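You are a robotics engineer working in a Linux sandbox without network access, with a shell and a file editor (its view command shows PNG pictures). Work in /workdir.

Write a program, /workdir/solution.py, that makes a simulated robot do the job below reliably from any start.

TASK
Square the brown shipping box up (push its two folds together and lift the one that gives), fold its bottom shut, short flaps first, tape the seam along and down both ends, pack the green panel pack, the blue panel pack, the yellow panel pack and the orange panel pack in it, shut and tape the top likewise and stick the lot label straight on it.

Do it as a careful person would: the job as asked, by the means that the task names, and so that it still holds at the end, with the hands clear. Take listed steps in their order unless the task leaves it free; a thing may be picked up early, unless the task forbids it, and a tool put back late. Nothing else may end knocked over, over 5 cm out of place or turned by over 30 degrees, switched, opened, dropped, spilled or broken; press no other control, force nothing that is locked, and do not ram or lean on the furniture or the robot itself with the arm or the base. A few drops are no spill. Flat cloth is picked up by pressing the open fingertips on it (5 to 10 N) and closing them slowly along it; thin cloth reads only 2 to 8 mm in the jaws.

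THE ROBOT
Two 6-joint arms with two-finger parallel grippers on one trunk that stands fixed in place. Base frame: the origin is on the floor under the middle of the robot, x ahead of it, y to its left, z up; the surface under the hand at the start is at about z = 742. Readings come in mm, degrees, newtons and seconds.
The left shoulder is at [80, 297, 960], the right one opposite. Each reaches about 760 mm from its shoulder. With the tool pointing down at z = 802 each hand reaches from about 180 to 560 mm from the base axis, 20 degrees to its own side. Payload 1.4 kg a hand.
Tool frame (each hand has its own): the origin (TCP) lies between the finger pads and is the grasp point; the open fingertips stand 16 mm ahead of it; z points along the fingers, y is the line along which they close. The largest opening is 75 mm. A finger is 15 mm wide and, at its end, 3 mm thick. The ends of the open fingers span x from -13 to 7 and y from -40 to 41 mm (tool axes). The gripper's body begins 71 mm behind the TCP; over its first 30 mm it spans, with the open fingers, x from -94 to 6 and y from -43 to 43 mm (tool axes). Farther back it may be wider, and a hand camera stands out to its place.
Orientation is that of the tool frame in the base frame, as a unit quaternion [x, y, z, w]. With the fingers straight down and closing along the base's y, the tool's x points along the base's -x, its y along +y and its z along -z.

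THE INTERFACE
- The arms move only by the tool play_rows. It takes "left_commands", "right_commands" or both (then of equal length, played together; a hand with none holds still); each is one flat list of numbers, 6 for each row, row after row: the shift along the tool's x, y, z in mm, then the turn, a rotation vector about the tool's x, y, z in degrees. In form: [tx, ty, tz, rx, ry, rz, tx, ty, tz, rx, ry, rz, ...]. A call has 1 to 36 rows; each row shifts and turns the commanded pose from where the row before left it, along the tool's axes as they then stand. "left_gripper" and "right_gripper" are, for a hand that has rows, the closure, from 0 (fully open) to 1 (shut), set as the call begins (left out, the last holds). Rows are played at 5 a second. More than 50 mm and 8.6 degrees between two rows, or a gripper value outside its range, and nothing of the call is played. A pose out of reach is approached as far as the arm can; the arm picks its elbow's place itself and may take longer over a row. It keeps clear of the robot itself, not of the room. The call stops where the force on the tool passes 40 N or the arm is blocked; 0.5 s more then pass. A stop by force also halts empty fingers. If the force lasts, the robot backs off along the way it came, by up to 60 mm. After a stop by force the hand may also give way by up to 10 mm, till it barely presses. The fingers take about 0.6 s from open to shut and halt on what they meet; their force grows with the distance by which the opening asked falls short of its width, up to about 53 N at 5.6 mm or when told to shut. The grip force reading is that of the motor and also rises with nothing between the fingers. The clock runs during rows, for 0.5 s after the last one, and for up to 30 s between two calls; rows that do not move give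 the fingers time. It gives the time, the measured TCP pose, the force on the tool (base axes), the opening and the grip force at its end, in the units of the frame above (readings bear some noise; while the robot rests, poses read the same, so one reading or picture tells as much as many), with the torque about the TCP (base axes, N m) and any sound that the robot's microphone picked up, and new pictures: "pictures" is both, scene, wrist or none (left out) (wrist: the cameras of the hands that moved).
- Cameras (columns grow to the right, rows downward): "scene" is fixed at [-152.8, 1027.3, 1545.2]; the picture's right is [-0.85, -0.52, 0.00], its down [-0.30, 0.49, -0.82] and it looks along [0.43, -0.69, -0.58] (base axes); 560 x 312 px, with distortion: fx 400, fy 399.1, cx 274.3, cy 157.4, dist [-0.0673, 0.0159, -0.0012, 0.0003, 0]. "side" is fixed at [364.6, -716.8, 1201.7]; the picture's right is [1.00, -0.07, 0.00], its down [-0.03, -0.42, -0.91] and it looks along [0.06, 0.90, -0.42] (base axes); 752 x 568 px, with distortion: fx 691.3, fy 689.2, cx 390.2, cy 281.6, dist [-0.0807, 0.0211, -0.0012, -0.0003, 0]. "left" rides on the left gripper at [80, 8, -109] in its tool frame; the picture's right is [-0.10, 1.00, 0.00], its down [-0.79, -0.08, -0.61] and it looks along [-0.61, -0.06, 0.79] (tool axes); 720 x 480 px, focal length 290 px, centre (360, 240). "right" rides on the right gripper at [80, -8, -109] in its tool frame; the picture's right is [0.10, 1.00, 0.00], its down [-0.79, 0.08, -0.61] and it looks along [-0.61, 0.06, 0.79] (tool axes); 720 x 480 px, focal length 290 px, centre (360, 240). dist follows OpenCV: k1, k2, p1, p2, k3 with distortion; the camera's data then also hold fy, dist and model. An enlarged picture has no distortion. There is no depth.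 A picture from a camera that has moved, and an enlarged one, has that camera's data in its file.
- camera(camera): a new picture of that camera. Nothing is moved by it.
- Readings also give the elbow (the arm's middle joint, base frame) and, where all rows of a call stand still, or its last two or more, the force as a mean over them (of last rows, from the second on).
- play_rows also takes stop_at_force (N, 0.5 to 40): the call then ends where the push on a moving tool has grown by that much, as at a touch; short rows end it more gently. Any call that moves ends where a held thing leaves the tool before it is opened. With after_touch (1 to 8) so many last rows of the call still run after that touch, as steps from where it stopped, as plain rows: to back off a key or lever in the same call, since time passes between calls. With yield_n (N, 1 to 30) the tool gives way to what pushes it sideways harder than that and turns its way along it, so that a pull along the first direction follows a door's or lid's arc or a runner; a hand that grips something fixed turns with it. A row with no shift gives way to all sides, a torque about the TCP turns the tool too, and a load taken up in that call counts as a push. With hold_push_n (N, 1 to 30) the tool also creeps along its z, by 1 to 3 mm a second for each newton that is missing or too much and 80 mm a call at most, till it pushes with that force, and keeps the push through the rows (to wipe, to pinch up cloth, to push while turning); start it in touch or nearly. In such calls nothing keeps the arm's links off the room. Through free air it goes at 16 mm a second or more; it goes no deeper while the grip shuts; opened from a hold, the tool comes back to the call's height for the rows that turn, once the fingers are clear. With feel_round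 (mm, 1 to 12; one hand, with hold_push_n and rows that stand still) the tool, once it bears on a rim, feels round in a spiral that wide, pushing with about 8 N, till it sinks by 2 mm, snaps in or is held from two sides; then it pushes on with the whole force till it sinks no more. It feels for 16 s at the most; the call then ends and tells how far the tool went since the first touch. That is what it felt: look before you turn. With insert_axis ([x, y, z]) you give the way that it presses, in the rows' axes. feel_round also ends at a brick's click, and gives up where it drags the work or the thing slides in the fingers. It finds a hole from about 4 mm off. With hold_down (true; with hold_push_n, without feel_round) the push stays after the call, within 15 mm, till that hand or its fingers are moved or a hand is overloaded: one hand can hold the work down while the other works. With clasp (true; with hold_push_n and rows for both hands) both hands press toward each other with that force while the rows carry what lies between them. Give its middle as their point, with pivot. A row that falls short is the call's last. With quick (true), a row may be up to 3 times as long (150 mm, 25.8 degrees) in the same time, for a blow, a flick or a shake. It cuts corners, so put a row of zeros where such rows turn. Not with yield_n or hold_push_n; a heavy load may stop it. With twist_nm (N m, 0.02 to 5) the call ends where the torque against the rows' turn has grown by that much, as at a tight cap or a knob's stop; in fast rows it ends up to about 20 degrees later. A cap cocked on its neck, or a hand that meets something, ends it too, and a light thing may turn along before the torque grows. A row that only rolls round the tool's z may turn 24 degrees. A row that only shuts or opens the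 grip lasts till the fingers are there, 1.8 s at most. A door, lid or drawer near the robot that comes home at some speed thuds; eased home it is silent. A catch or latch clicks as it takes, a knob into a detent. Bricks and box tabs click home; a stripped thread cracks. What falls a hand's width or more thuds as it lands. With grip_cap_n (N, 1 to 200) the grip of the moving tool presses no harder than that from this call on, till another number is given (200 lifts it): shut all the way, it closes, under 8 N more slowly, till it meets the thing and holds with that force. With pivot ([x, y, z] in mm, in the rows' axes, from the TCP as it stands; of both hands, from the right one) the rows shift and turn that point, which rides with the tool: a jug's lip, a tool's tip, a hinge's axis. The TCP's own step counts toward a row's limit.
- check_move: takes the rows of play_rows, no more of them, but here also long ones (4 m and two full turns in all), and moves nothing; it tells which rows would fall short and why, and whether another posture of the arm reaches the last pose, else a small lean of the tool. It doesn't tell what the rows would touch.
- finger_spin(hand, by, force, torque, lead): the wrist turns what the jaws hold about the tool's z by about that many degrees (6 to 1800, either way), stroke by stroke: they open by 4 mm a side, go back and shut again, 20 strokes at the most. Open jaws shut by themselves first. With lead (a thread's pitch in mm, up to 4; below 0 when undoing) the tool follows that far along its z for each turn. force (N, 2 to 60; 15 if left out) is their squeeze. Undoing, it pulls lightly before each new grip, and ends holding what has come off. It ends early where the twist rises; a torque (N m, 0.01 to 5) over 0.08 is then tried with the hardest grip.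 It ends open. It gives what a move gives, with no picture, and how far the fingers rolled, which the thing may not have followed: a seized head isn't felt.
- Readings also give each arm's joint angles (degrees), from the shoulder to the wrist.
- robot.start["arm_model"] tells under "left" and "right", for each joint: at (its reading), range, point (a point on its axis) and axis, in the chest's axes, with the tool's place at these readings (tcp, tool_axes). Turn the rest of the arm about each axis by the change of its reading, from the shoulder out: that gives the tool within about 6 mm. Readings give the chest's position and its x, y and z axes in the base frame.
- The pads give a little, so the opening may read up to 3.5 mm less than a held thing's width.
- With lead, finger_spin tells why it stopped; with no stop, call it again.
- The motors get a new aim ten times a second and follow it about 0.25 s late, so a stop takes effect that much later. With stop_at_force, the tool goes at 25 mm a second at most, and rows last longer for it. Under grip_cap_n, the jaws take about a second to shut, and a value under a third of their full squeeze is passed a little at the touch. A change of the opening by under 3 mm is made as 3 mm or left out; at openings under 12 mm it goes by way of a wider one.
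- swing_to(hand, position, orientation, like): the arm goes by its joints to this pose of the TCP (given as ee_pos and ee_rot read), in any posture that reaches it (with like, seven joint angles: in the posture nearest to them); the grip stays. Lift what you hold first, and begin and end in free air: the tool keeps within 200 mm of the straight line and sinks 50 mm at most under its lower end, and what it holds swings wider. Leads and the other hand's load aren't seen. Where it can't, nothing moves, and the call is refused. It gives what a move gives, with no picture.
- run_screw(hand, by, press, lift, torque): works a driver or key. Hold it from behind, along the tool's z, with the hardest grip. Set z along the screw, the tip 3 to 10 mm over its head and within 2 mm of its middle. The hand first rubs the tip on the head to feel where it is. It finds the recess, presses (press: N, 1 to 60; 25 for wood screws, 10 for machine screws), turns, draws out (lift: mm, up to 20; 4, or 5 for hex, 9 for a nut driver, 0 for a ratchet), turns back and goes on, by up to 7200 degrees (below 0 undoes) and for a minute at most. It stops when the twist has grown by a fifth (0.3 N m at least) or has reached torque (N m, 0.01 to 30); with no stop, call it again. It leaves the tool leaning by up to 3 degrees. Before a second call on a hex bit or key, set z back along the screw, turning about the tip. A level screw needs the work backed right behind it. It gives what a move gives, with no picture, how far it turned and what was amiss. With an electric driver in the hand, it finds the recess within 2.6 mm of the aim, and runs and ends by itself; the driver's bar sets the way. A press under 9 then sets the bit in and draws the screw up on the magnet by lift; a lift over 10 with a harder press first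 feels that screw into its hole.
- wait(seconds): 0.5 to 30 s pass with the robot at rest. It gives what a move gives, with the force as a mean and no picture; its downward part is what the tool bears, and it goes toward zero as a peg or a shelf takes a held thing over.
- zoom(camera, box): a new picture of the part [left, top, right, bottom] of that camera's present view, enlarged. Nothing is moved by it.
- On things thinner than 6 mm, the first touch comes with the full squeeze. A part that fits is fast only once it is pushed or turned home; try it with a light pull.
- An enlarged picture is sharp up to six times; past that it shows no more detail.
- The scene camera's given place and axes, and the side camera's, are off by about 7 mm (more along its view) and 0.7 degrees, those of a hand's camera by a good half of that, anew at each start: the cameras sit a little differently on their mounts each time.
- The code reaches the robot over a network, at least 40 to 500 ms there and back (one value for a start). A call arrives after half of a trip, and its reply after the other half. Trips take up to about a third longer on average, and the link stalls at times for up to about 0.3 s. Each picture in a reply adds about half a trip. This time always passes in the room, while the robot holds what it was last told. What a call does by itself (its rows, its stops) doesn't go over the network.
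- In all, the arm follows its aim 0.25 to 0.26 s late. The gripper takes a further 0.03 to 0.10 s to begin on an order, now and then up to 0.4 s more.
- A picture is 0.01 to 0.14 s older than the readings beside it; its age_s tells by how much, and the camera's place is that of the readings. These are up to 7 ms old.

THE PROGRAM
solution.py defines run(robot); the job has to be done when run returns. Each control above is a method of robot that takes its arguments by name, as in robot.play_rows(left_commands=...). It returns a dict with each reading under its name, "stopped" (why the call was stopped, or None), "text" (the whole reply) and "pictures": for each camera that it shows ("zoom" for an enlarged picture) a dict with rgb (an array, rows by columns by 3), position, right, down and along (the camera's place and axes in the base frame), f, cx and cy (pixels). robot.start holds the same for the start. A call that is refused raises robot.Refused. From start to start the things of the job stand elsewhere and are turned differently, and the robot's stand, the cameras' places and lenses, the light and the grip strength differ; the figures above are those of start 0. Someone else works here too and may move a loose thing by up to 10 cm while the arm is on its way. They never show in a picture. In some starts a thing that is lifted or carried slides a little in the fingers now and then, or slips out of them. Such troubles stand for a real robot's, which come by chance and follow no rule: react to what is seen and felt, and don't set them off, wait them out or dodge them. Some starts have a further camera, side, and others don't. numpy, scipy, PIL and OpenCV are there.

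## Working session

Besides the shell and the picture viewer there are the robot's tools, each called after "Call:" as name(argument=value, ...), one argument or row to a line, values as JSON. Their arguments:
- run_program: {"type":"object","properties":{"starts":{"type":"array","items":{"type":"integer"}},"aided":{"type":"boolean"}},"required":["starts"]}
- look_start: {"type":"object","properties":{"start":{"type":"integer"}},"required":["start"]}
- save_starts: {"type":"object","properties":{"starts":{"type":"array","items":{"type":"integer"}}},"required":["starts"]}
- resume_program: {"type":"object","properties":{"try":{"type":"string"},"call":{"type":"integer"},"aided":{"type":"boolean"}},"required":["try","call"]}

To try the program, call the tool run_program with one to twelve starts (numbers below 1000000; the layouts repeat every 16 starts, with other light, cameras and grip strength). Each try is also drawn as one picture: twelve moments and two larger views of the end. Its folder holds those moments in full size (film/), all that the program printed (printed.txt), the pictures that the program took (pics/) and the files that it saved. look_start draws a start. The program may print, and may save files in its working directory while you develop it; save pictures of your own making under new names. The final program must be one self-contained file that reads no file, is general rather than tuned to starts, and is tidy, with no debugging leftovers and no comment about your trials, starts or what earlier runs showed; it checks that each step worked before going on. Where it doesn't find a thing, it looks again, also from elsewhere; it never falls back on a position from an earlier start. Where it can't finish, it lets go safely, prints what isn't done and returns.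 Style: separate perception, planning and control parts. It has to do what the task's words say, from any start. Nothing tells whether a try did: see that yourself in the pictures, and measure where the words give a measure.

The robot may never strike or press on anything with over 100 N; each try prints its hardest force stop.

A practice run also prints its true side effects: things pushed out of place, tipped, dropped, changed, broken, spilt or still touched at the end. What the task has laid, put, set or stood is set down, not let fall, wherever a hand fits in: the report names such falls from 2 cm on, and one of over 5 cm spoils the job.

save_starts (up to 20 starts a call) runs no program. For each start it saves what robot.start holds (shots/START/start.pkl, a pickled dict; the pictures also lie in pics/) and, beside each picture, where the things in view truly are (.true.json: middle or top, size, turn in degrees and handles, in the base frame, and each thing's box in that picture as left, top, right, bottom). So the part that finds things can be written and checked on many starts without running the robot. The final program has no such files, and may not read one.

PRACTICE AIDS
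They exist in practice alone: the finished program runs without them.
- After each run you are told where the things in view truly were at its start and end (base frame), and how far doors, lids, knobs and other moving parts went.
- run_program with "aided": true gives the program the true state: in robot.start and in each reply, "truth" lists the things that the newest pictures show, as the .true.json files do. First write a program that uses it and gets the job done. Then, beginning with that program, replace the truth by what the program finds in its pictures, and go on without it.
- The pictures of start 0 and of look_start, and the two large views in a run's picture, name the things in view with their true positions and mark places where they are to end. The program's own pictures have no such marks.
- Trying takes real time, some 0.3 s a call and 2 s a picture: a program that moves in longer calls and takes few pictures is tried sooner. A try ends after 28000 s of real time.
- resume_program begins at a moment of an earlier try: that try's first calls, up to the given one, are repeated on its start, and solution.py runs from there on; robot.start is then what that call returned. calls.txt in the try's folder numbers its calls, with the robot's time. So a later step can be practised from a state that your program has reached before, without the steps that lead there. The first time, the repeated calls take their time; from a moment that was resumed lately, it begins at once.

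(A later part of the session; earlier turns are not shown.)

Call:
run_program(
  starts=[99,98,100,101,106,109,110,111,96,104,108,103],
  aided=true,
)

```text
start 99: the program ran to its end; ended at 920 s after 391 calls; force stops 0; side effects: none; picture: runs/083_start99/film.png
truly, at the start (base frame, mm): brown shipping box middle [343.0, -61.0, 744.0], turned -76.0 degrees; green panel pack middle [283.0, 133.0, 760.0], turned -1.0 degrees; brown shipping box inside top [299.0, -72.0, 820.0], turned -76.0 degrees; blue panel pack middle [208.0, 236.0, 760.0], turned -90.0 degrees; yellow panel pack middle [233.0, -403.0, 761.0], turned -106.0 degrees; orange panel pack middle [482.0, -419.0, 760.0], turned -102.0 degrees; lot label middle [395.0, 248.0, 815.0], turned -85.0 degrees; brown shipping box back bottom flap middle [293.0, -228.0, 753.0], turned to 0.0 degrees (shut 90.0, open 0.0); brown shipping box left wall middle [334.0, -27.0, 750.0], turned to 2.0 degrees (shut 90.0, open 0.0); brown shipping box back wall middle [379.0, -207.0, 753.0], turned to 178.0 degrees (shut 90.0, open 0.0); brown shipping box left bottom flap middle [252.0, -48.0, 750.0], turned to 0.0 degrees (shut 90.0, open 0.0); brown shipping box front bottom flap middle [256.0, -83.0, 744.0], turned to 0.0 degrees (shut 90.0, open 0.0); brown shipping box left top flap middle [416.0, -7.0, 750.0], turned to 0.0 degrees (shut 90.0, open 0.0); brown shipping box back top flap middle [465.0, -185.0, 753.0], turned to 0.0 degrees (shut 90.0, open 0.0); label feeder middle [433.0, 251.0, 777.0], turned -85.0 degrees; brown shipping box front top flap middle [429.0, -40.0, 744.0], turned to 0.0 degrees (shut 90.0, open 0.0)
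truly, at the end (base frame, mm): brown shipping box middle [472.0, -59.0, 794.0], turned -97.0 degrees; green panel pack middle [282.0, 342.0, 760.0], turned -35.0 degrees; brown shipping box inside top [395.0, -49.0, 750.0], turned -97.0 degrees; blue panel pack middle [208.0, 236.0, 760.0], turned -90.0 degrees; yellow panel pack middle [233.0, -403.0, 761.0], turned -106.0 degrees; orange panel pack middle [464.0, -438.0, 760.0], turned -109.0 degrees; lot label middle [395.0, 248.0, 815.0], turned -85.0 degrees; brown shipping box front top flap middle [472.0, -59.0, 883.0], turned to -0.2 degrees (shut 90.0, open 0.0); brown shipping box left top flap middle [409.0, 59.0, 879.0], turned to 0.0 degrees (shut 90.0, open 0.0); brown shipping box left wall middle [409.0, 59.0, 794.0], turned to 87.4 degrees (shut 90.0, open 0.0); brown shipping box front bottom flap middle [434.0, -54.0, 744.0], turned to 90.3 degrees (shut 90.0, open 0.0); brown shipping box left bottom flap middle [406.0, 20.0, 748.0], turned to 90.3 degrees (shut 90.0, open 0.0); boxing leaflet middle [664.0, -164.0, 873.0], turned -96.0 degrees; brown shipping box back top flap middle [319.0, -46.0, 883.0], turned to 0.9 degrees (shut 90.0, open 0.0); brown shipping box back bottom flap middle [356.0, -51.0, 744.0], turned to 90.3 degrees (shut 90.0, open 0.0); brown shipping box right top flap middle [381.0, -163.0, 879.0], turned to -0.0 degrees (shut 90.0, open 0.0)
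truly, parts that move: brown shipping box back bottom flap turns from 90 (shut) to 0 (open) degrees: 0 at the start, -1.5 to 90.4 on the way, 90.3 at the end; brown shipping box left wall turns from 90 (shut) to 0 (open) degrees: 2 at the start, 2 to 135 on the way, 87.4 at the end; brown shipping box back wall turns from 90 (shut) to 0 (open) degrees: 178 at the start, 45 to 178 on the way, 92.6 at the end; brown shipping box left bottom flap turns from 90 (shut) to 0 (open) degrees: 0 at the start, 0 to 168.2 on the way, 90.3 at the end; brown shipping box front bottom flap turns from 90 (shut) to 0 (open) degrees: 0 at the start, -1.2 to 90.4 on the way, 90.3 at the end; brown shipping box left top flap turns from 90 (shut) to 0 (open) degrees: 0 at the start, 0 to 0 on the way, 0 at the end; brown shipping box back top flap turns from 90 (shut) to 0 (open) degrees: 0 at the start, -0.2 to 3 on the way, 0.9 at the end; brown shipping box front top flap turns from 90 (shut) to 0 (open) degrees: 0 at the start, -1.2 to 2.9 on the way, -0.2 at the end
[330] Trying again: the green panel pack does not stay put.
[373] Trying again: the green panel pack does not stay put.
[381] Trying again: a move was out of reach.
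[386] Trying again: there is no room or reach to grip the green panel pack.
[390] Trying again: there is no room or reach to grip the green panel pack.
[391] EXC step 6 Setback('there is no room or reach to push the green panel pack clear')
[391] ['move_pack:2107', 'free_pack:2096', 'freeing:1598', 'w:2551', 'need:1371']

start 98: the program ran to its end; ended at 1148 s after 616 calls; force stops 0; side effects: none; picture: runs/083_start98/film.png
truly, at the start (base frame, mm): brown shipping box middle [399.0, 56.0, 744.0], turned -103.0 degrees; green panel pack middle [497.0, 432.0, 760.0], turned 100.0 degrees; brown shipping box inside top [356.0, 66.0, 820.0], turned -103.0 degrees; blue panel pack middle [545.0, 254.0, 761.0], turned -108.0 degrees; yellow panel pack middle [317.0, -274.0, 760.0], turned -14.0 degrees; orange panel pack middle [473.0, -274.0, 760.0], turned -161.0 degrees; lot label middle [390.0, 314.0, 815.0], turned -93.0 degrees; brown shipping box back bottom flap middle [279.0, -70.0, 753.0], turned to 0.0 degrees (shut 90.0, open 0.0); brown shipping box back wall middle [365.0, -91.0, 753.0], turned to 178.0 degrees (shut 90.0, open 0.0); brown shipping box right bottom flap middle [275.0, -106.0, 746.0], turned to -0.0 degrees (shut 90.0, open 0.0); brown shipping box back top flap middle [452.0, -111.0, 753.0], turned to 0.0 degrees (shut 90.0, open 0.0); label feeder middle [428.0, 312.0, 777.0], turned -93.0 degrees; brown shipping box front bottom flap middle [312.0, 76.0, 744.0], turned to 0.0 degrees (shut 90.0, open 0.0); brown shipping box left bottom flap middle [324.0, 109.0, 750.0], turned to 0.0 degrees (shut 90.0, open 0.0); brown shipping box left wall middle [407.0, 90.0, 750.0], turned to 2.0 degrees (shut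 90.0, open 0.0); brown shipping box front top flap middle [486.0, 35.0, 744.0], turned to 0.0 degrees (shut 90.0, open 0.0)
truly, at the end (base frame, mm): brown shipping box middle [439.0, 16.0, 794.0], turned -49.0 degrees; green panel pack middle [402.0, -9.0, 768.0], turned -49.0 degrees; brown shipping box inside top [381.0, -34.0, 750.0], turned -49.0 degrees; blue panel pack middle [358.0, -50.0, 768.0], turned 131.0 degrees; yellow panel pack middle [397.0, -3.0, 808.0], turned 131.0 degrees; orange panel pack middle [349.0, -44.0, 808.0], turned -49.0 degrees; lot label middle [411.0, -14.0, 847.0], turned -139.0 degrees; label feeder middle [428.0, 312.0, 777.0], turned -93.0 degrees; red tape gun middle [435.0, -410.0, 769.0], turned 2.0 degrees; brown shipping box back top flap middle [356.0, -64.0, 845.0], turned to 90.2 degrees (shut 90.0, open 0.0); brown shipping box back wall middle [327.0, -90.0, 794.0], turned to 92.6 degrees (shut 90.0, open 0.0); brown shipping box right wall middle [456.0, -121.0, 794.0], turned to 87.4 degrees (shut 90.0, open 0.0); brown shipping box left wall middle [309.0, 48.0, 794.0], turned to 87.4 degrees (shut 90.0, open 0.0); brown shipping box left top flap middle [336.0, 20.0, 841.0], turned to 90.0 degrees (shut 90.0, open 0.0); brown shipping box back bottom flap middle [356.0, -64.0, 744.0], turned to 90.0 degrees (shut 90.0, open 0.0); brown shipping box right bottom flap middle [430.0, -93.0, 747.0], turned to 89.7 degrees (shut 90.0, open 0.0)
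truly, parts that move: brown shipping box back bottom flap turns from 90 (shut) to 0 (open) degrees: 0 at the start, 0 to 90.4 on the way, 90 at the end; brown shipping box back wall turns from 90 (shut) to 0 (open) degrees: 178 at the start, 45 to 178 on the way, 92.6 at the end; brown shipping box right bottom flap turns from 90 (shut) to 0 (open) degrees: -0 at the start, -0 to 169.7 on the way, 89.7 at the end; brown shipping box back top flap turns from 90 (shut) to 0 (open) degrees: 0 at the start, -1.4 to 90.4 on the way, 90.2 at the end; brown shipping box front bottom flap turns from 90 (shut) to 0 (open) degrees: 0 at the start, 0 to 90.4 on the way, 90 at the end; brown shipping box left bottom flap turns from 90 (shut) to 0 (open) degrees: 0 at the start, 0 to 170 on the way, 89.7 at the end; brown shipping box left wall turns from 90 (shut) to 0 (open) degrees: 2 at the start, 2 to 135 on the way, 87.4 at the end; brown shipping box front top flap turns from 90 (shut) to 0 (open) degrees: 0 at the start, -1.3 to 90.3 on the way, 90.3 at the end
[616] reached step 15 t 1147.8

start 100: the program ran to its end; ended at 1351 s after 683 calls; force stops 0; side effects: none; picture: runs/083_start100/film.png
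truly, at the start (base frame, mm): brown shipping box middle [442.0, -61.0, 744.0], turned -100.0 degrees; green panel pack middle [276.0, 236.0, 760.0], turned 158.0 degrees; brown shipping box inside top [398.0, -53.0, 820.0], turned -100.0 degrees; blue panel pack middle [307.0, 132.0, 761.0], turned 107.0 degrees; yellow panel pack middle [411.0, -356.0, 761.0], turned -177.0 degrees; orange panel pack middle [556.0, -378.0, 761.0], turned -34.0 degrees; lot label middle [433.0, 298.0, 815.0], turned -97.0 degrees; brown shipping box back bottom flap middle [328.0, -193.0, 753.0], turned to 0.0 degrees (shut 90.0, open 0.0); brown shipping box back wall middle [416.0, -209.0, 753.0], turned to 178.0 degrees (shut 90.0, open 0.0); brown shipping box back top flap middle [503.0, -224.0, 753.0], turned to 0.0 degrees (shut 90.0, open 0.0); brown shipping box left bottom flap middle [365.0, -12.0, 750.0], turned to 0.0 degrees (shut 90.0, open 0.0); brown shipping box front bottom flap middle [354.0, -46.0, 744.0], turned to 0.0 degrees (shut 90.0, open 0.0); brown shipping box left wall middle [448.0, -27.0, 750.0], turned to 2.0 degrees (shut 90.0, open 0.0); label feeder middle [471.0, 294.0, 777.0], turned -97.0 degrees; brown shipping box front top flap middle [529.0, -77.0, 744.0], turned to 0.0 degrees (shut 90.0, open 0.0); brown shipping box left top flap middle [532.0, -42.0, 750.0], turned to 0.0 degrees (shut 90.0, open 0.0)
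truly, at the end (base frame, mm): brown shipping box middle [469.0, 219.0, 793.0], turned -14.0 degrees; green panel pack middle [454.0, 171.0, 766.0], turned 166.0 degrees; brown shipping box inside top [451.0, 143.0, 749.0], turned -14.0 degrees; blue panel pack middle [436.0, 94.0, 771.0], turned 169.0 degrees; yellow panel pack middle [445.0, 169.0, 807.0], turned -10.0 degrees; orange panel pack middle [437.0, 111.0, 813.0], turned 168.0 degrees; lot label middle [460.0, 180.0, 846.0], turned -104.0 degrees; brown shipping box left top flap middle [383.0, 163.0, 840.0], turned to 89.9 degrees (shut 90.0, open 0.0); brown shipping box left wall middle [346.0, 170.0, 793.0], turned to 87.4 degrees (shut 90.0, open 0.0); brown shipping box front top flap middle [460.0, 182.0, 844.0], turned to 90.3 degrees (shut 90.0, open 0.0); label feeder middle [471.0, 294.0, 777.0], turned -97.0 degrees; brown shipping box left bottom flap middle [383.0, 162.0, 747.0], turned to 89.7 degrees (shut 90.0, open 0.0); brown shipping box back top flap middle [448.0, 106.0, 845.0], turned to 90.2 degrees (shut 90.0, open 0.0); brown shipping box front bottom flap middle [460.0, 181.0, 742.0], turned to 89.9 degrees (shut 90.0, open 0.0); brown shipping box right top flap middle [526.0, 125.0, 839.0], turned to 91.8 degrees (shut 90.0, open 0.0); red tape gun middle [498.0, -516.0, 769.0], turned -4.0 degrees
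truly, parts that move: brown shipping box back bottom flap turns from 90 (shut) to 0 (open) degrees: 0 at the start, -1.5 to 90.4 on the way, 90 at the end; brown shipping box back wall turns from 90 (shut) to 0 (open) degrees: 178 at the start, 45 to 178 on the way, 92.6 at the end; brown shipping box back top flap turns from 90 (shut) to 0 (open) degrees: 0 at the start, -1 to 90.4 on the way, 90.2 at the end; brown shipping box left bottom flap turns from 90 (shut) to 0 (open) degrees: 0 at the start, 0 to 169.9 on the way, 89.7 at the end; brown shipping box front bottom flap turns from 90 (shut) to 0 (open) degrees: 0 at the start, -1.5 to 90.4 on the way, 89.9 at the end; brown shipping box left wall turns from 90 (shut) to 0 (open) degrees: 2 at the start, 2 to 135 on the way, 87.4 at the end; brown shipping box front top flap turns from 90 (shut) to 0 (open) degrees: 0 at the start, -1.1 to 90.3 on the way, 90.3 at the end; brown shipping box left top flap turns from 90 (shut) to 0 (open) degrees: 0 at the start, -1.4 to 94.1 on the way, 89.9 at the end
[126] Trying again: a move was stopped in row 4 (left hand): the held thing left the tool.
[683] reached step 15 t 1350.6

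start 101: the program ran to its end; ended at 1394 s after 648 calls; force stops 0; side effects: none; picture: runs/083_start101/film.png
truly, at the start (base frame, mm): brown shipping box middle [485.0, 28.0, 744.0], turned -90.0 degrees; green panel pack middle [349.0, 305.0, 760.0], turned 62.0 degrees; brown shipping box inside top [441.0, 28.0, 820.0], turned -90.0 degrees; blue panel pack middle [552.0, 241.0, 760.0], turned -32.0 degrees; yellow panel pack middle [434.0, -283.0, 761.0], turned 116.0 degrees; orange panel pack middle [535.0, -287.0, 760.0], turned 172.0 degrees; lot label middle [458.0, 355.0, 815.0], turned -66.0 degrees; brown shipping box back bottom flap middle [397.0, -122.0, 753.0], turned to 0.0 degrees (shut 90.0, open 0.0); brown shipping box right bottom flap middle [401.0, -157.0, 746.0], turned to -0.0 degrees (shut 90.0, open 0.0); brown shipping box front bottom flap middle [397.0, 28.0, 744.0], turned to 0.0 degrees (shut 90.0, open 0.0); brown shipping box back wall middle [486.0, -122.0, 753.0], turned to 178.0 degrees (shut 90.0, open 0.0); brown shipping box left bottom flap middle [400.0, 63.0, 750.0], turned to 0.0 degrees (shut 90.0, open 0.0); brown shipping box right wall middle [486.0, -157.0, 746.0], turned to 2.0 degrees (shut 90.0, open 0.0); brown shipping box left wall middle [485.0, 63.0, 750.0], turned to 2.0 degrees (shut 90.0, open 0.0); brown shipping box back top flap middle [575.0, -121.0, 753.0], turned to 0.0 degrees (shut 90.0, open 0.0); brown shipping box front top flap middle [574.0, 29.0, 744.0], turned to 0.0 degrees (shut 90.0, open 0.0)
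truly, at the end (base frame, mm): brown shipping box middle [468.0, 28.0, 794.0], turned -50.0 degrees; green panel pack middle [430.0, 0.0, 768.0], turned 130.0 degrees; brown shipping box inside top [409.0, -22.0, 750.0], turned -50.0 degrees; blue panel pack middle [385.0, -40.0, 768.0], turned -50.0 degrees; yellow panel pack middle [427.0, 4.0, 808.0], turned -49.0 degrees; orange panel pack middle [379.0, -38.0, 808.0], turned -49.0 degrees; lot label middle [434.0, -1.0, 847.0], turned -139.0 degrees; label feeder middle [493.0, 371.0, 777.0], turned -66.0 degrees; brown shipping box back wall middle [355.0, -77.0, 794.0], turned to 92.6 degrees (shut 90.0, open 0.0); brown shipping box back top flap middle [384.0, -52.0, 845.0], turned to 90.2 degrees (shut 90.0, open 0.0); brown shipping box left wall middle [339.0, 61.0, 794.0], turned to 87.4 degrees (shut 90.0, open 0.0); brown shipping box left top flap middle [365.0, 33.0, 841.0], turned to 90.0 degrees (shut 90.0, open 0.0); brown shipping box right wall middle [484.0, -110.0, 794.0], turned to 87.4 degrees (shut 90.0, open 0.0); red tape gun middle [545.0, -433.0, 769.0], turned 10.0 degrees; brown shipping box back bottom flap middle [384.0, -52.0, 744.0], turned to 90.0 degrees (shut 90.0, open 0.0); brown shipping box left bottom flap middle [365.0, 33.0, 747.0], turned to 89.7 degrees (shut 90.0, open 0.0)
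truly, parts that move: brown shipping box back bottom flap turns from 90 (shut) to 0 (open) degrees: 0 at the start, 0 to 90.4 on the way, 90 at the end; brown shipping box right bottom flap turns from 90 (shut) to 0 (open) degrees: -0 at the start, -0 to 169.4 on the way, 89.8 at the end; brown shipping box front bottom flap turns from 90 (shut) to 0 (open) degrees: 0 at the start, 0 to 90.4 on the way, 90 at the end; brown shipping box back wall turns from 90 (shut) to 0 (open) degrees: 178 at the start, 45 to 178 on the way, 92.6 at the end; brown shipping box left bottom flap turns from 90 (shut) to 0 (open) degrees: 0 at the start, 0 to 169.8 on the way, 89.7 at the end; brown shipping box right wall turns from 90 (shut) to 0 (open) degrees: 2 at the start, 2 to 135 on the way, 87.4 at the end; brown shipping box left wall turns from 90 (shut) to 0 (open) degrees: 2 at the start, 2 to 135 on the way, 87.4 at the end; brown shipping box back top flap turns from 90 (shut) to 0 (open) degrees: 0 at the start, -1.1 to 90.4 on the way, 90.2 at the end
[257] Trying again: something has been moved.
[510] Trying again: the tape gun has slid in the fingers.
[648] reached step 15 t 1393.4

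start 106: the program ran to its end; ended at 1196 s after 650 calls; force stops 0; side effects: none; picture: runs/083_start106/film.png
truly, at the start (base frame, mm): brown shipping box middle [486.0, 90.0, 744.0], turned -81.0 degrees; green panel pack middle [336.0, 258.0, 761.0], turned 88.0 degrees; brown shipping box inside top [442.0, 83.0, 820.0], turned -81.0 degrees; blue panel pack middle [649.0, 292.0, 760.0], turned 0.0 degrees; yellow panel pack middle [384.0, -229.0, 761.0], turned -80.0 degrees; orange panel pack middle [565.0, -235.0, 760.0], turned 22.0 degrees; lot label middle [537.0, 397.0, 815.0], turned -48.0 degrees; brown shipping box back bottom flap middle [421.0, -71.0, 753.0], turned to 0.0 degrees (shut 90.0, open 0.0); brown shipping box front bottom flap middle [398.0, 77.0, 744.0], turned to 0.0 degrees (shut 90.0, open 0.0); brown shipping box left bottom flap middle [396.0, 112.0, 750.0], turned to 0.0 degrees (shut 90.0, open 0.0); brown shipping box right bottom flap middle [430.0, -106.0, 746.0], turned to -0.0 degrees (shut 90.0, open 0.0); brown shipping box left wall middle [480.0, 125.0, 750.0], turned to 2.0 degrees (shut 90.0, open 0.0); brown shipping box back wall middle [509.0, -58.0, 753.0], turned to 178.0 degrees (shut 90.0, open 0.0); brown shipping box right wall middle [514.0, -93.0, 746.0], turned to 2.0 degrees (shut 90.0, open 0.0); brown shipping box left top flap middle [564.0, 138.0, 750.0], turned to 0.0 degrees (shut 90.0, open 0.0); brown shipping box front top flap middle [573.0, 104.0, 744.0], turned to 0.0 degrees (shut 90.0, open 0.0)
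truly, at the end (base frame, mm): brown shipping box middle [500.0, -20.0, 794.0], turned -95.0 degrees; green panel pack middle [453.0, -11.0, 768.0], turned 85.0 degrees; brown shipping box inside top [424.0, -13.0, 750.0], turned -95.0 degrees; blue panel pack middle [390.0, -9.0, 768.0], turned 87.0 degrees; yellow panel pack middle [402.0, -255.0, 760.0], turned -83.0 degrees; orange panel pack middle [565.0, -235.0, 760.0], turned 22.0 degrees; lot label middle [537.0, 397.0, 815.0], turned -48.0 degrees; brown shipping box right top flap middle [413.0, -127.0, 879.0], turned to 0.0 degrees (shut 90.0, open 0.0); brown shipping box left top flap middle [433.0, 96.0, 879.0], turned to -0.8 degrees (shut 90.0, open 0.0); brown shipping box back top flap middle [346.0, -12.0, 883.0], turned to -0.2 degrees (shut 90.0, open 0.0); brown shipping box right wall middle [413.0, -127.0, 794.0], turned to 87.4 degrees (shut 90.0, open 0.0); brown shipping box left wall middle [433.0, 95.0, 794.0], turned to 87.4 degrees (shut 90.0, open 0.0); brown shipping box back wall middle [347.0, -12.0, 794.0], turned to 92.6 degrees (shut 90.0, open 0.0); brown shipping box right bottom flap middle [415.0, -89.0, 751.0], turned to 95.4 degrees (shut 90.0, open 0.0); brown shipping box front top flap middle [500.0, -20.0, 883.0], turned to 0.3 degrees (shut 90.0, open 0.0); brown shipping box back bottom flap middle [385.0, -16.0, 744.0], turned to 90.4 degrees (shut 90.0, open 0.0)
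truly, parts that move: brown shipping box back bottom flap turns from 90 (shut) to 0 (open) degrees: 0 at the start, -1.4 to 90.5 on the way, 90.4 at the end; brown shipping box front bottom flap turns from 90 (shut) to 0 (open) degrees: 0 at the start, -1.5 to 90.5 on the way, 90.4 at the end; brown shipping box left bottom flap turns from 90 (shut) to 0 (open) degrees: 0 at the start, 0 to 169.7 on the way, 90.6 at the end; brown shipping box right bottom flap turns from 90 (shut) to 0 (open) degrees: -0 at the start, -0 to 170.4 on the way, 95.4 at the end; brown shipping box left wall turns from 90 (shut) to 0 (open) degrees: 2 at the start, 2 to 135 on the way, 87.4 at the end; brown shipping box back wall turns from 90 (shut) to 0 (open) degrees: 178 at the start, 45 to 178 on the way, 92.6 at the end; brown shipping box right wall turns from 90 (shut) to 0 (open) degrees: 2 at the start, 2 to 135 on the way, 87.4 at the end; brown shipping box left top flap turns from 90 (shut) to 0 (open) degrees: 0 at the start, -0.8 to 0 on the way, -0.8 at the end
[144] Trying again: the long flaps are blocked.
[405] Trying again: the blue panel pack is not seen in the box.
[454] Trying again: the blue panel pack is not to be seen.
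[503] Trying again: the blue panel pack is not to be seen.
[552] Trying again: the blue panel pack is not to be seen.
[601] Trying again: the blue panel pack is not to be seen.
[650] EXC step 7 Setback('the blue panel pack is not to be seen')
[650] ['persist:1871', 'pack:2318', 'hand_for:2089', 'locate:1980', 'find:1940']

start 109: the program ran to its end; ended at 1163 s after 596 calls; force stops 0; side effects: none; picture: runs/083_start109/film.png
truly, at the start (base frame, mm): brown shipping box middle [308.0, 2.0, 744.0], turned -82.0 degrees; green panel pack middle [425.0, 203.0, 760.0], turned -175.0 degrees; brown shipping box inside top [264.0, -4.0, 820.0], turned -82.0 degrees; blue panel pack middle [295.0, 290.0, 760.0], turned -140.0 degrees; yellow panel pack middle [317.0, -313.0, 761.0], turned -169.0 degrees; orange panel pack middle [472.0, -334.0, 760.0], turned -2.0 degrees; lot label middle [400.0, 327.0, 815.0], turned -69.0 degrees; brown shipping box left wall middle [303.0, 37.0, 750.0], turned to 2.0 degrees (shut 90.0, open 0.0); brown shipping box left top flap middle [387.0, 49.0, 750.0], turned to 0.0 degrees (shut 90.0, open 0.0); brown shipping box left bottom flap middle [219.0, 25.0, 750.0], turned to 0.0 degrees (shut 90.0, open 0.0); brown shipping box back wall middle [329.0, -146.0, 753.0], turned to 178.0 degrees (shut 90.0, open 0.0); brown shipping box front top flap middle [396.0, 15.0, 744.0], turned to 0.0 degrees (shut 90.0, open 0.0); brown shipping box back bottom flap middle [241.0, -159.0, 753.0], turned to 0.0 degrees (shut 90.0, open 0.0); brown shipping box right wall middle [334.0, -181.0, 746.0], turned to 2.0 degrees (shut 90.0, open 0.0); brown shipping box front bottom flap middle [220.0, -10.0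, 744.0], turned to 0.0 degrees (shut 90.0, open 0.0); brown shipping box right bottom flap middle [250.0, -193.0, 746.0], turned to -0.0 degrees (shut 90.0, open 0.0)
truly, at the end (base frame, mm): brown shipping box middle [432.0, 35.0, 794.0], turned -49.0 degrees; green panel pack middle [396.0, 7.0, 767.0], turned 133.0 degrees; brown shipping box inside top [375.0, -16.0, 750.0], turned -49.0 degrees; blue panel pack middle [354.0, -35.0, 769.0], turned -48.0 degrees; yellow panel pack middle [390.0, 11.0, 808.0], turned -49.0 degrees; orange panel pack middle [342.0, -29.0, 809.0], turned 131.0 degrees; lot label middle [350.0, -43.0, 847.0], turned -138.0 degrees; brown shipping box back top flap middle [350.0, -46.0, 845.0], turned to 90.3 degrees (shut 90.0, open 0.0); brown shipping box back wall middle [322.0, -71.0, 794.0], turned to 92.6 degrees (shut 90.0, open 0.0); brown shipping box right top flap middle [425.0, -74.0, 840.0], turned to 92.4 degrees (shut 90.0, open 0.0); brown shipping box left top flap middle [329.0, 38.0, 841.0], turned to 90.0 degrees (shut 90.0, open 0.0); brown shipping box front top flap middle [404.0, 10.0, 845.0], turned to 90.3 degrees (shut 90.0, open 0.0); brown shipping box left wall middle [303.0, 66.0, 794.0], turned to 87.4 degrees (shut 90.0, open 0.0); brown shipping box right wall middle [451.0, -102.0, 794.0], turned to 87.4 degrees (shut 90.0, open 0.0); brown shipping box back bottom flap middle [350.0, -46.0, 744.0], turned to 90.0 degrees (shut 90.0, open 0.0); brown shipping box right bottom flap middle [425.0, -74.0, 747.0], turned to 89.7 degrees (shut 90.0, open 0.0)
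truly, parts that move: brown shipping box left wall turns from 90 (shut) to 0 (open) degrees: 2 at the start, 2 to 135 on the way, 87.4 at the end; brown shipping box left top flap turns from 90 (shut) to 0 (open) degrees: 0 at the start, 0 to 98.4 on the way, 90 at the end; brown shipping box left bottom flap turns from 90 (shut) to 0 (open) degrees: 0 at the start, 0 to 169.9 on the way, 89.7 at the end; brown shipping box back wall turns from 90 (shut) to 0 (open) degrees: 178 at the start, 45 to 178 on the way, 92.6 at the end; brown shipping box front top flap turns from 90 (shut) to 0 (open) degrees: 0 at the start, -0.3 to 90.3 on the way, 90.3 at the end; brown shipping box back bottom flap turns from 90 (shut) to 0 (open) degrees: 0 at the start, 0 to 90.4 on the way, 90 at the end; brown shipping box right wall turns from 90 (shut) to 0 (open) degrees: 2 at the start, 2 to 135 on the way, 87.4 at the end; brown shipping box front bottom flap turns from 90 (shut) to 0 (open) degrees: 0 at the start, 0 to 90.4 on the way, 90 at the end
[581] Trying again: a move was out of reach.
[582] Trying again: a move was out of reach.
[587] Trying again: something holds the right arm back.
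[590] Trying again: something holds the right arm back.
[593] Trying again: something holds the right arm back.
[596] EXC step 13 Setback('something holds the right arm back')
[596] ['see_box:1959', 'watch_box:1953', 'face:1946', 'go:1900', 'travel:1833']

start 110: the program ran to its end; ended at 1309 s after 865 calls; force stops 0; side effects: none; picture: runs/083_start110/film.png
truly, at the start (base frame, mm): brown shipping box middle [438.0, -23.0, 744.0], turned -88.0 degrees; green panel pack middle [441.0, 373.0, 760.0], turned -5.0 degrees; brown shipping box inside top [393.0, -24.0, 820.0], turned -88.0 degrees; blue panel pack middle [459.0, 195.0, 760.0], turned 31.0 degrees; yellow panel pack middle [414.0, -341.0, 760.0], turned -29.0 degrees; orange panel pack middle [530.0, -349.0, 760.0], turned -29.0 degrees; lot label middle [544.0, 323.0, 815.0], turned -84.0 degrees; brown shipping box front bottom flap middle [349.0, -25.0, 744.0], turned to 0.0 degrees (shut 90.0, open 0.0); brown shipping box left bottom flap middle [352.0, 10.0, 750.0], turned to 0.0 degrees (shut 90.0, open 0.0); brown shipping box back bottom flap middle [354.0, -175.0, 753.0], turned to 0.0 degrees (shut 90.0, open 0.0); brown shipping box right bottom flap middle [359.0, -210.0, 746.0], turned to -0.0 degrees (shut 90.0, open 0.0); brown shipping box left wall middle [437.0, 12.0, 750.0], turned to 2.0 degrees (shut 90.0, open 0.0); brown shipping box back wall middle [443.0, -172.0, 753.0], turned to 178.0 degrees (shut 90.0, open 0.0); brown shipping box right wall middle [444.0, -208.0, 746.0], turned to 2.0 degrees (shut 90.0, open 0.0); label feeder middle [582.0, 328.0, 777.0], turned -84.0 degrees; brown shipping box left top flap middle [522.0, 15.0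, 750.0], turned to 0.0 degrees (shut 90.0, open 0.0)
truly, at the end (base frame, mm): brown shipping box middle [439.0, 30.0, 794.0], turned -51.0 degrees; green panel pack middle [399.0, 2.0, 767.0], turned -47.0 degrees; brown shipping box inside top [379.0, -18.0, 750.0], turned -51.0 degrees; blue panel pack middle [353.0, -39.0, 767.0], turned -46.0 degrees; yellow panel pack middle [399.0, 9.0, 808.0], turned 134.0 degrees; orange panel pack middle [351.0, -38.0, 808.0], turned 135.0 degrees; lot label middle [544.0, 323.0, 815.0], turned -84.0 degrees; brown shipping box back top flap middle [348.0, -53.0, 868.0], turned to 53.2 degrees (shut 90.0, open 0.0); brown shipping box left top flap middle [336.0, 37.0, 842.0], turned to 88.7 degrees (shut 90.0, open 0.0); brown shipping box left wall middle [310.0, 65.0, 794.0], turned to 87.4 degrees (shut 90.0, open 0.0); brown shipping box back wall middle [324.0, -72.0, 794.0], turned to 92.6 degrees (shut 90.0, open 0.0); brown shipping box right top flap middle [427.0, -79.0, 840.0], turned to 92.0 degrees (shut 90.0, open 0.0); brown shipping box front top flap middle [416.0, 12.0, 870.0], turned to 49.4 degrees (shut 90.0, open 0.0); brown shipping box right wall middle [453.0, -107.0, 794.0], turned to 87.4 degrees (shut 90.0, open 0.0); brown shipping box left bottom flap middle [336.0, 37.0, 747.0], turned to 89.7 degrees (shut 90.0, open 0.0); brown shipping box back bottom flap middle [354.0, -48.0, 744.0], turned to 90.0 degrees (shut 90.0, open 0.0)
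truly, parts that move: brown shipping box front bottom flap turns from 90 (shut) to 0 (open) degrees: 0 at the start, 0 to 90.4 on the way, 90 at the end; brown shipping box left bottom flap turns from 90 (shut) to 0 (open) degrees: 0 at the start, 0 to 171.1 on the way, 89.7 at the end; brown shipping box back bottom flap turns from 90 (shut) to 0 (open) degrees: 0 at the start, 0 to 90.4 on the way, 90 at the end; brown shipping box right bottom flap turns from 90 (shut) to 0 (open) degrees: -0 at the start, -0 to 169.6 on the way, 89.7 at the end; brown shipping box left wall turns from 90 (shut) to 0 (open) degrees: 2 at the start, 2 to 135 on the way, 87.4 at the end; brown shipping box back wall turns from 90 (shut) to 0 (open) degrees: 178 at the start, 45 to 178 on the way, 92.6 at the end; brown shipping box right wall turns from 90 (shut) to 0 (open) degrees: 2 at the start, 2 to 135 on the way, 87.4 at the end; brown shipping box left top flap turns from 90 (shut) to 0 (open) degrees: 0 at the start, 0 to 98.3 on the way, 88.7 at the end
[62] Trying again: the grip on the yellow panel pack missed.
[79] Trying again: a move was stopped in row 4 (right hand): the held thing left the tool.
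[436] Trying again: a move was stopped in row 7 (right hand): the held thing left the tool.
[599] Trying again: a move was stopped in row 28 (right hand): the held thing left the tool.
[653] Trying again: the tape gun is not to be seen.
[706] Trying again: the tape gun is not to be seen.
[759] Trying again: the tape gun is not to be seen.
[812] Trying again: the tape gun is not to be seen.
[865] EXC step 11 Setback('the tape gun is not to be seen')
[865] ['run:2574', 'persist:1871', 'tape:2357', 'locate:1980', 'find:1940']

start 111: the program ran to its end; ended at 1200 s after 674 calls; force stops 0; side effects: none; picture: runs/083_start111/film.png
truly, at the start (base frame, mm): brown shipping box middle [482.0, 4.0, 744.0], turned -103.0 degrees; green panel pack middle [311.0, 184.0, 761.0], turned -165.0 degrees; brown shipping box inside top [438.0, 14.0, 820.0], turned -103.0 degrees; blue panel pack middle [280.0, 266.0, 760.0], turned 12.0 degrees; yellow panel pack middle [301.0, -319.0, 760.0], turned -15.0 degrees; orange panel pack middle [608.0, -293.0, 760.0], turned 13.0 degrees; lot label middle [380.0, 371.0, 815.0], turned -75.0 degrees; brown shipping box back bottom flap middle [361.0, -122.0, 753.0], turned to 0.0 degrees (shut 90.0, open 0.0); brown shipping box right bottom flap middle [357.0, -157.0, 746.0], turned to -0.0 degrees (shut 90.0, open 0.0); brown shipping box left bottom flap middle [407.0, 57.0, 750.0], turned to 0.0 degrees (shut 90.0, open 0.0); brown shipping box front bottom flap middle [395.0, 24.0, 744.0], turned to 0.0 degrees (shut 90.0, open 0.0); brown shipping box back wall middle [447.0, -142.0, 753.0], turned to 178.0 degrees (shut 90.0, open 0.0); brown shipping box left wall middle [490.0, 38.0, 750.0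], turned to 2.0 degrees (shut 90.0, open 0.0); label feeder middle [417.0, 381.0, 777.0], turned -75.0 degrees; brown shipping box back top flap middle [534.0, -163.0, 753.0], turned to 0.0 degrees (shut 90.0, open 0.0); brown shipping box left top flap middle [572.0, 18.0, 750.0], turned to 0.0 degrees (shut 90.0, open 0.0)
truly, at the end (base frame, mm): brown shipping box middle [453.0, 14.0, 794.0], turned -50.0 degrees; green panel pack middle [416.0, -12.0, 768.0], turned 129.0 degrees; brown shipping box inside top [394.0, -35.0, 750.0], turned -50.0 degrees; blue panel pack middle [370.0, -51.0, 768.0], turned -51.0 degrees; yellow panel pack middle [412.0, -7.0, 808.0], turned 130.0 degrees; orange panel pack middle [364.0, -48.0, 808.0], turned -50.0 degrees; lot label middle [425.0, -16.0, 847.0], turned -141.0 degrees; label feeder middle [417.0, 381.0, 777.0], turned -75.0 degrees; red tape gun middle [433.0, -435.0, 769.0], turned -1.0 degrees; brown shipping box back wall middle [339.0, -89.0, 794.0], turned to 92.6 degrees (shut 90.0, open 0.0); brown shipping box back top flap middle [369.0, -65.0, 845.0], turned to 90.2 degrees (shut 90.0, open 0.0); brown shipping box right top flap middle [442.0, -95.0, 840.0], turned to 92.3 degrees (shut 90.0, open 0.0); brown shipping box left wall middle [325.0, 49.0, 794.0], turned to 87.4 degrees (shut 90.0, open 0.0); brown shipping box right wall middle [468.0, -124.0, 794.0], turned to 87.4 degrees (shut 90.0, open 0.0); brown shipping box left top flap middle [351.0, 20.0, 841.0], turned to 90.0 degrees (shut 90.0, open 0.0); brown shipping box back bottom flap middle [369.0, -65.0, 744.0], turned to 90.0 degrees (shut 90.0, open 0.0)
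truly, parts that move: brown shipping box back bottom flap turns from 90 (shut) to 0 (open) degrees: 0 at the start, 0 to 90.4 on the way, 90 at the end; brown shipping box right bottom flap turns from 90 (shut) to 0 (open) degrees: -0 at the start, -0 to 170 on the way, 89.7 at the end; brown shipping box left bottom flap turns from 90 (shut) to 0 (open) degrees: 0 at the start, 0 to 170.2 on the way, 89.7 at the end; brown shipping box front bottom flap turns from 90 (shut) to 0 (open) degrees: 0 at the start, 0 to 90.4 on the way, 90 at the end; brown shipping box back wall turns from 90 (shut) to 0 (open) degrees: 178 at the start, 45 to 178 on the way, 92.6 at the end; brown shipping box left wall turns from 90 (shut) to 0 (open) degrees: 2 at the start, 2 to 135 on the way, 87.4 at the end; brown shipping box back top flap turns from 90 (shut) to 0 (open) degrees: 0 at the start, -1 to 90.4 on the way, 90.2 at the end; brown shipping box left top flap turns from 90 (shut) to 0 (open) degrees: 0 at the start, -2.4 to 98.3 on the way, 90 at the end
[192] Trying again: the tape gun has slid in the fingers.
[583] Trying again: the tape gun has slid in the fingers.
[584] Trying again: a move was stopped in row 6 (right hand): the held thing left the tool.
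[674] reached step 15 t 1200.0

start 96: the program ran to its end; ended at 1314 s after 686 calls; force stops 0; side effects: none; picture: runs/083_start96/film.png
truly, at the start (base frame, mm): brown shipping box middle [430.0, 105.0, 744.0], turned -94.0 degrees; green panel pack middle [298.0, 418.0, 760.0], turned -43.0 degrees; brown shipping box inside top [385.0, 108.0, 820.0], turned -94.0 degrees; blue panel pack middle [335.0, 299.0, 760.0], turned 27.0 degrees; yellow panel pack middle [322.0, -218.0, 761.0], turned -16.0 degrees; orange panel pack middle [494.0, -202.0, 760.0], turned 10.0 degrees; lot label middle [397.0, 425.0, 815.0], turned -84.0 degrees; brown shipping box back bottom flap middle [330.0, -38.0, 753.0], turned to 0.0 degrees (shut 90.0, open 0.0); brown shipping box right bottom flap middle [331.0, -73.0, 746.0], turned to -0.0 degrees (shut 90.0, open 0.0); brown shipping box back wall middle [418.0, -45.0, 753.0], turned to 178.0 degrees (shut 90.0, open 0.0); brown shipping box left bottom flap middle [348.0, 147.0, 750.0], turned to 0.0 degrees (shut 90.0, open 0.0); brown shipping box front bottom flap middle [341.0, 112.0, 744.0], turned to 0.0 degrees (shut 90.0, open 0.0); brown shipping box left wall middle [433.0, 140.0, 750.0], turned to 2.0 degrees (shut 90.0, open 0.0); brown shipping box back top flap middle [507.0, -52.0, 753.0], turned to 0.0 degrees (shut 90.0, open 0.0); label feeder middle [434.0, 429.0, 777.0], turned -84.0 degrees; brown shipping box left top flap middle [517.0, 133.0, 750.0], turned to 0.0 degrees (shut 90.0, open 0.0)
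truly, at the end (base frame, mm): brown shipping box middle [455.0, 46.0, 794.0], turned -50.0 degrees; green panel pack middle [419.0, 20.0, 767.0], turned 131.0 degrees; brown shipping box inside top [396.0, -4.0, 750.0], turned -50.0 degrees; blue panel pack middle [375.0, -21.0, 767.0], turned -49.0 degrees; orange panel pack middle [361.0, -15.0, 808.0], turned 131.0 degrees; lot label middle [425.0, 16.0, 847.0], turned -140.0 degrees; label feeder middle [434.0, 429.0, 777.0], turned -84.0 degrees; red tape gun middle [457.0, -333.0, 769.0], turned 6.0 degrees; brown shipping box left wall middle [326.0, 79.0, 794.0], turned to 87.4 degrees (shut 90.0, open 0.0); brown shipping box left top flap middle [352.0, 51.0, 841.0], turned to 90.0 degrees (shut 90.0, open 0.0); brown shipping box back wall middle [341.0, -58.0, 794.0], turned to 92.6 degrees (shut 90.0, open 0.0); brown shipping box back top flap middle [371.0, -33.0, 845.0], turned to 90.3 degrees (shut 90.0, open 0.0); brown shipping box right top flap middle [444.0, -63.0, 839.0], turned to 92.7 degrees (shut 90.0, open 0.0); brown shipping box front top flap middle [425.0, 21.0, 845.0], turned to 90.3 degrees (shut 90.0, open 0.0); brown shipping box left bottom flap middle [352.0, 51.0, 747.0], turned to 89.7 degrees (shut 90.0, open 0.0); brown shipping box back bottom flap middle [371.0, -33.0, 744.0], turned to 90.0 degrees (shut 90.0, open 0.0)
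truly, parts that move: brown shipping box back bottom flap turns from 90 (shut) to 0 (open) degrees: 0 at the start, 0 to 90.3 on the way, 90 at the end; brown shipping box right bottom flap turns from 90 (shut) to 0 (open) degrees: -0 at the start, -0 to 166.7 on the way, 89.7 at the end; brown shipping box back wall turns from 90 (shut) to 0 (open) degrees: 178 at the start, 45 to 178 on the way, 92.6 at the end; brown shipping box left bottom flap turns from 90 (shut) to 0 (open) degrees: 0 at the start, 0 to 169.6 on the way, 89.7 at the end; brown shipping box front bottom flap turns from 90 (shut) to 0 (open) degrees: 0 at the start, 0 to 90.4 on the way, 90 at the end; brown shipping box left wall turns from 90 (shut) to 0 (open) degrees: 2 at the start, 2 to 135 on the way, 87.4 at the end; brown shipping box back top flap turns from 90 (shut) to 0 (open) degrees: 0 at the start, -0.9 to 90.4 on the way, 90.3 at the end; brown shipping box left top flap turns from 90 (shut) to 0 (open) degrees: 0 at the start, -1.3 to 97.9 on the way, 90 at the end
[351] Trying again: a move was stopped in row 6 (right hand): the held thing left the tool.
[396] Trying again: a move was stopped in row 7 (right hand): the held thing left the tool.
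[434] Trying again: the grip on the yellow panel pack missed.
[547] Trying again: a move was out of reach.
[686] reached step 15 t 1314.3

start 104: the program ran to its end; ended at 1088 s after 598 calls; force stops 0; side effects: none; picture: runs/083_start104/film.png
truly, at the start (base frame, mm): brown shipping box middle [437.0, -46.0, 744.0], turned -99.0 degrees; green panel pack middle [256.0, 231.0, 760.0], turned 21.0 degrees; brown shipping box inside top [393.0, -38.0, 820.0], turned -99.0 degrees; blue panel pack middle [530.0, 169.0, 760.0], turned -93.0 degrees; yellow panel pack middle [273.0, -317.0, 761.0], turned 0.0 degrees; orange panel pack middle [404.0, -338.0, 760.0], turned 6.0 degrees; lot label middle [460.0, 295.0, 815.0], turned -57.0 degrees; brown shipping box back bottom flap middle [325.0, -179.0, 753.0], turned to 0.0 degrees (shut 90.0, open 0.0); brown shipping box right bottom flap middle [324.0, -215.0, 746.0], turned to -0.0 degrees (shut 90.0, open 0.0); brown shipping box front bottom flap middle [349.0, -31.0, 744.0], turned to 0.0 degrees (shut 90.0, open 0.0); brown shipping box back wall middle [413.0, -194.0, 753.0], turned to 178.0 degrees (shut 90.0, open 0.0); brown shipping box left bottom flap middle [359.0, 3.0, 750.0], turned to 0.0 degrees (shut 90.0, open 0.0); brown shipping box right wall middle [408.0, -228.0, 746.0], turned to 2.0 degrees (shut 90.0, open 0.0); brown shipping box left wall middle [443.0, -11.0, 750.0], turned to 2.0 degrees (shut 90.0, open 0.0); brown shipping box back top flap middle [501.0, -208.0, 753.0], turned to 0.0 degrees (shut 90.0, open 0.0); brown shipping box right top flap middle [491.0, -242.0, 746.0], turned to -0.0 degrees (shut 90.0, open 0.0)
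truly, at the end (base frame, mm): brown shipping box middle [434.0, 15.0, 794.0], turned -50.0 degrees; green panel pack middle [395.0, -12.0, 768.0], turned -51.0 degrees; brown shipping box inside top [375.0, -34.0, 750.0], turned -50.0 degrees; blue panel pack middle [348.0, -50.0, 768.0], turned -51.0 degrees; yellow panel pack middle [390.0, -10.0, 808.0], turned 130.0 degrees; orange panel pack middle [345.0, -49.0, 808.0], turned 130.0 degrees; lot label middle [405.0, -12.0, 847.0], turned -140.0 degrees; red tape gun middle [330.0, -484.0, 769.0], turned -16.0 degrees; label feeder middle [491.0, 315.0, 777.0], turned -57.0 degrees; brown shipping box back top flap middle [350.0, -63.0, 845.0], turned to 90.2 degrees (shut 90.0, open 0.0); brown shipping box back wall middle [321.0, -88.0, 794.0], turned to 92.6 degrees (shut 90.0, open 0.0); brown shipping box right top flap middle [423.0, -94.0, 840.0], turned to 91.9 degrees (shut 90.0, open 0.0); brown shipping box left wall middle [306.0, 50.0, 794.0], turned to 87.4 degrees (shut 90.0, open 0.0); brown shipping box left top flap middle [332.0, 21.0, 841.0], turned to 90.0 degrees (shut 90.0, open 0.0); brown shipping box right wall middle [449.0, -122.0, 794.0], turned to 87.4 degrees (shut 90.0, open 0.0); brown shipping box back bottom flap middle [350.0, -63.0, 744.0], turned to 90.0 degrees (shut 90.0, open 0.0)
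truly, parts that move: brown shipping box back bottom flap turns from 90 (shut) to 0 (open) degrees: 0 at the start, 0 to 90.4 on the way, 90 at the end; brown shipping box right bottom flap turns from 90 (shut) to 0 (open) degrees: -0 at the start, -0 to 170.1 on the way, 89.7 at the end; brown shipping box front bottom flap turns from 90 (shut) to 0 (open) degrees: 0 at the start, 0 to 90.4 on the way, 90 at the end; brown shipping box back wall turns from 90 (shut) to 0 (open) degrees: 178 at the start, 45 to 178 on the way, 92.6 at the end; brown shipping box left bottom flap turns from 90 (shut) to 0 (open) degrees: 0 at the start, 0 to 170.1 on the way, 89.7 at the end; brown shipping box right wall turns from 90 (shut) to 0 (open) degrees: 2 at the start, 2 to 135 on the way, 87.4 at the end; brown shipping box left wall turns from 90 (shut) to 0 (open) degrees: 2 at the start, 2 to 135 on the way, 87.4 at the end; brown shipping box back top flap turns from 90 (shut) to 0 (open) degrees: 0 at the start, -0.9 to 90.4 on the way, 90.2 at the end
[598] reached step 15 t 1088.0

start 108: the program ran to its end; ended at 1455 s after 638 calls; force stops 0; side effects: none; picture: runs/083_start108/film.png
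truly, at the start (base frame, mm): brown shipping box middle [527.0, 34.0, 744.0], turned -84.0 degrees; green panel pack middle [349.0, 292.0, 760.0], turned 102.0 degrees; brown shipping box inside top [483.0, 29.0, 820.0], turned -84.0 degrees; blue panel pack middle [572.0, 258.0, 760.0], turned 172.0 degrees; yellow panel pack middle [340.0, -277.0, 761.0], turned -80.0 degrees; orange panel pack middle [516.0, -301.0, 761.0], turned -119.0 degrees; lot label middle [495.0, 386.0, 815.0], turned -100.0 degrees; brown shipping box left bottom flap middle [439.0, 60.0, 750.0], turned to 0.0 degrees (shut 90.0, open 0.0); brown shipping box front bottom flap middle [439.0, 25.0, 744.0], turned to 0.0 degrees (shut 90.0, open 0.0); brown shipping box left wall middle [523.0, 69.0, 750.0], turned to 2.0 degrees (shut 90.0, open 0.0); label feeder middle [533.0, 380.0, 777.0], turned -100.0 degrees; brown shipping box back bottom flap middle [454.0, -124.0, 753.0], turned to 0.0 degrees (shut 90.0, open 0.0); brown shipping box right bottom flap middle [462.0, -159.0, 746.0], turned to -0.0 degrees (shut 90.0, open 0.0); brown shipping box left top flap middle [608.0, 78.0, 750.0], turned to 0.0 degrees (shut 90.0, open 0.0); brown shipping box front top flap middle [615.0, 43.0, 744.0], turned to 0.0 degrees (shut 90.0, open 0.0); brown shipping box back wall middle [543.0, -115.0, 753.0], turned to 178.0 degrees (shut 90.0, open 0.0)
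truly, at the end (base frame, mm): brown shipping box middle [455.0, 30.0, 794.0], turned -49.0 degrees; green panel pack middle [419.0, 1.0, 769.0], turned 130.0 degrees; brown shipping box inside top [396.0, -20.0, 750.0], turned -49.0 degrees; blue panel pack middle [375.0, -40.0, 769.0], turned 130.0 degrees; yellow panel pack middle [412.0, 13.0, 809.0], turned 131.0 degrees; orange panel pack middle [365.0, -30.0, 809.0], turned 130.0 degrees; lot label middle [431.0, 0.0, 847.0], turned -140.0 degrees; brown shipping box back wall middle [342.0, -75.0, 794.0], turned to 92.6 degrees (shut 90.0, open 0.0); brown shipping box back top flap middle [371.0, -50.0, 845.0], turned to 90.2 degrees (shut 90.0, open 0.0); brown shipping box left wall middle [325.0, 62.0, 794.0], turned to 87.4 degrees (shut 90.0, open 0.0); label feeder middle [533.0, 380.0, 777.0], turned -100.0 degrees; brown shipping box left top flap middle [352.0, 34.0, 841.0], turned to 90.0 degrees (shut 90.0, open 0.0); brown shipping box right top flap middle [445.0, -80.0, 839.0], turned to 93.3 degrees (shut 90.0, open 0.0); red tape gun middle [507.0, -435.0, 769.0], turned 3.0 degrees; brown shipping box right wall middle [471.0, -108.0, 794.0], turned to 87.4 degrees (shut 90.0, open 0.0); brown shipping box back bottom flap middle [371.0, -50.0, 744.0], turned to 90.0 degrees (shut 90.0, open 0.0)
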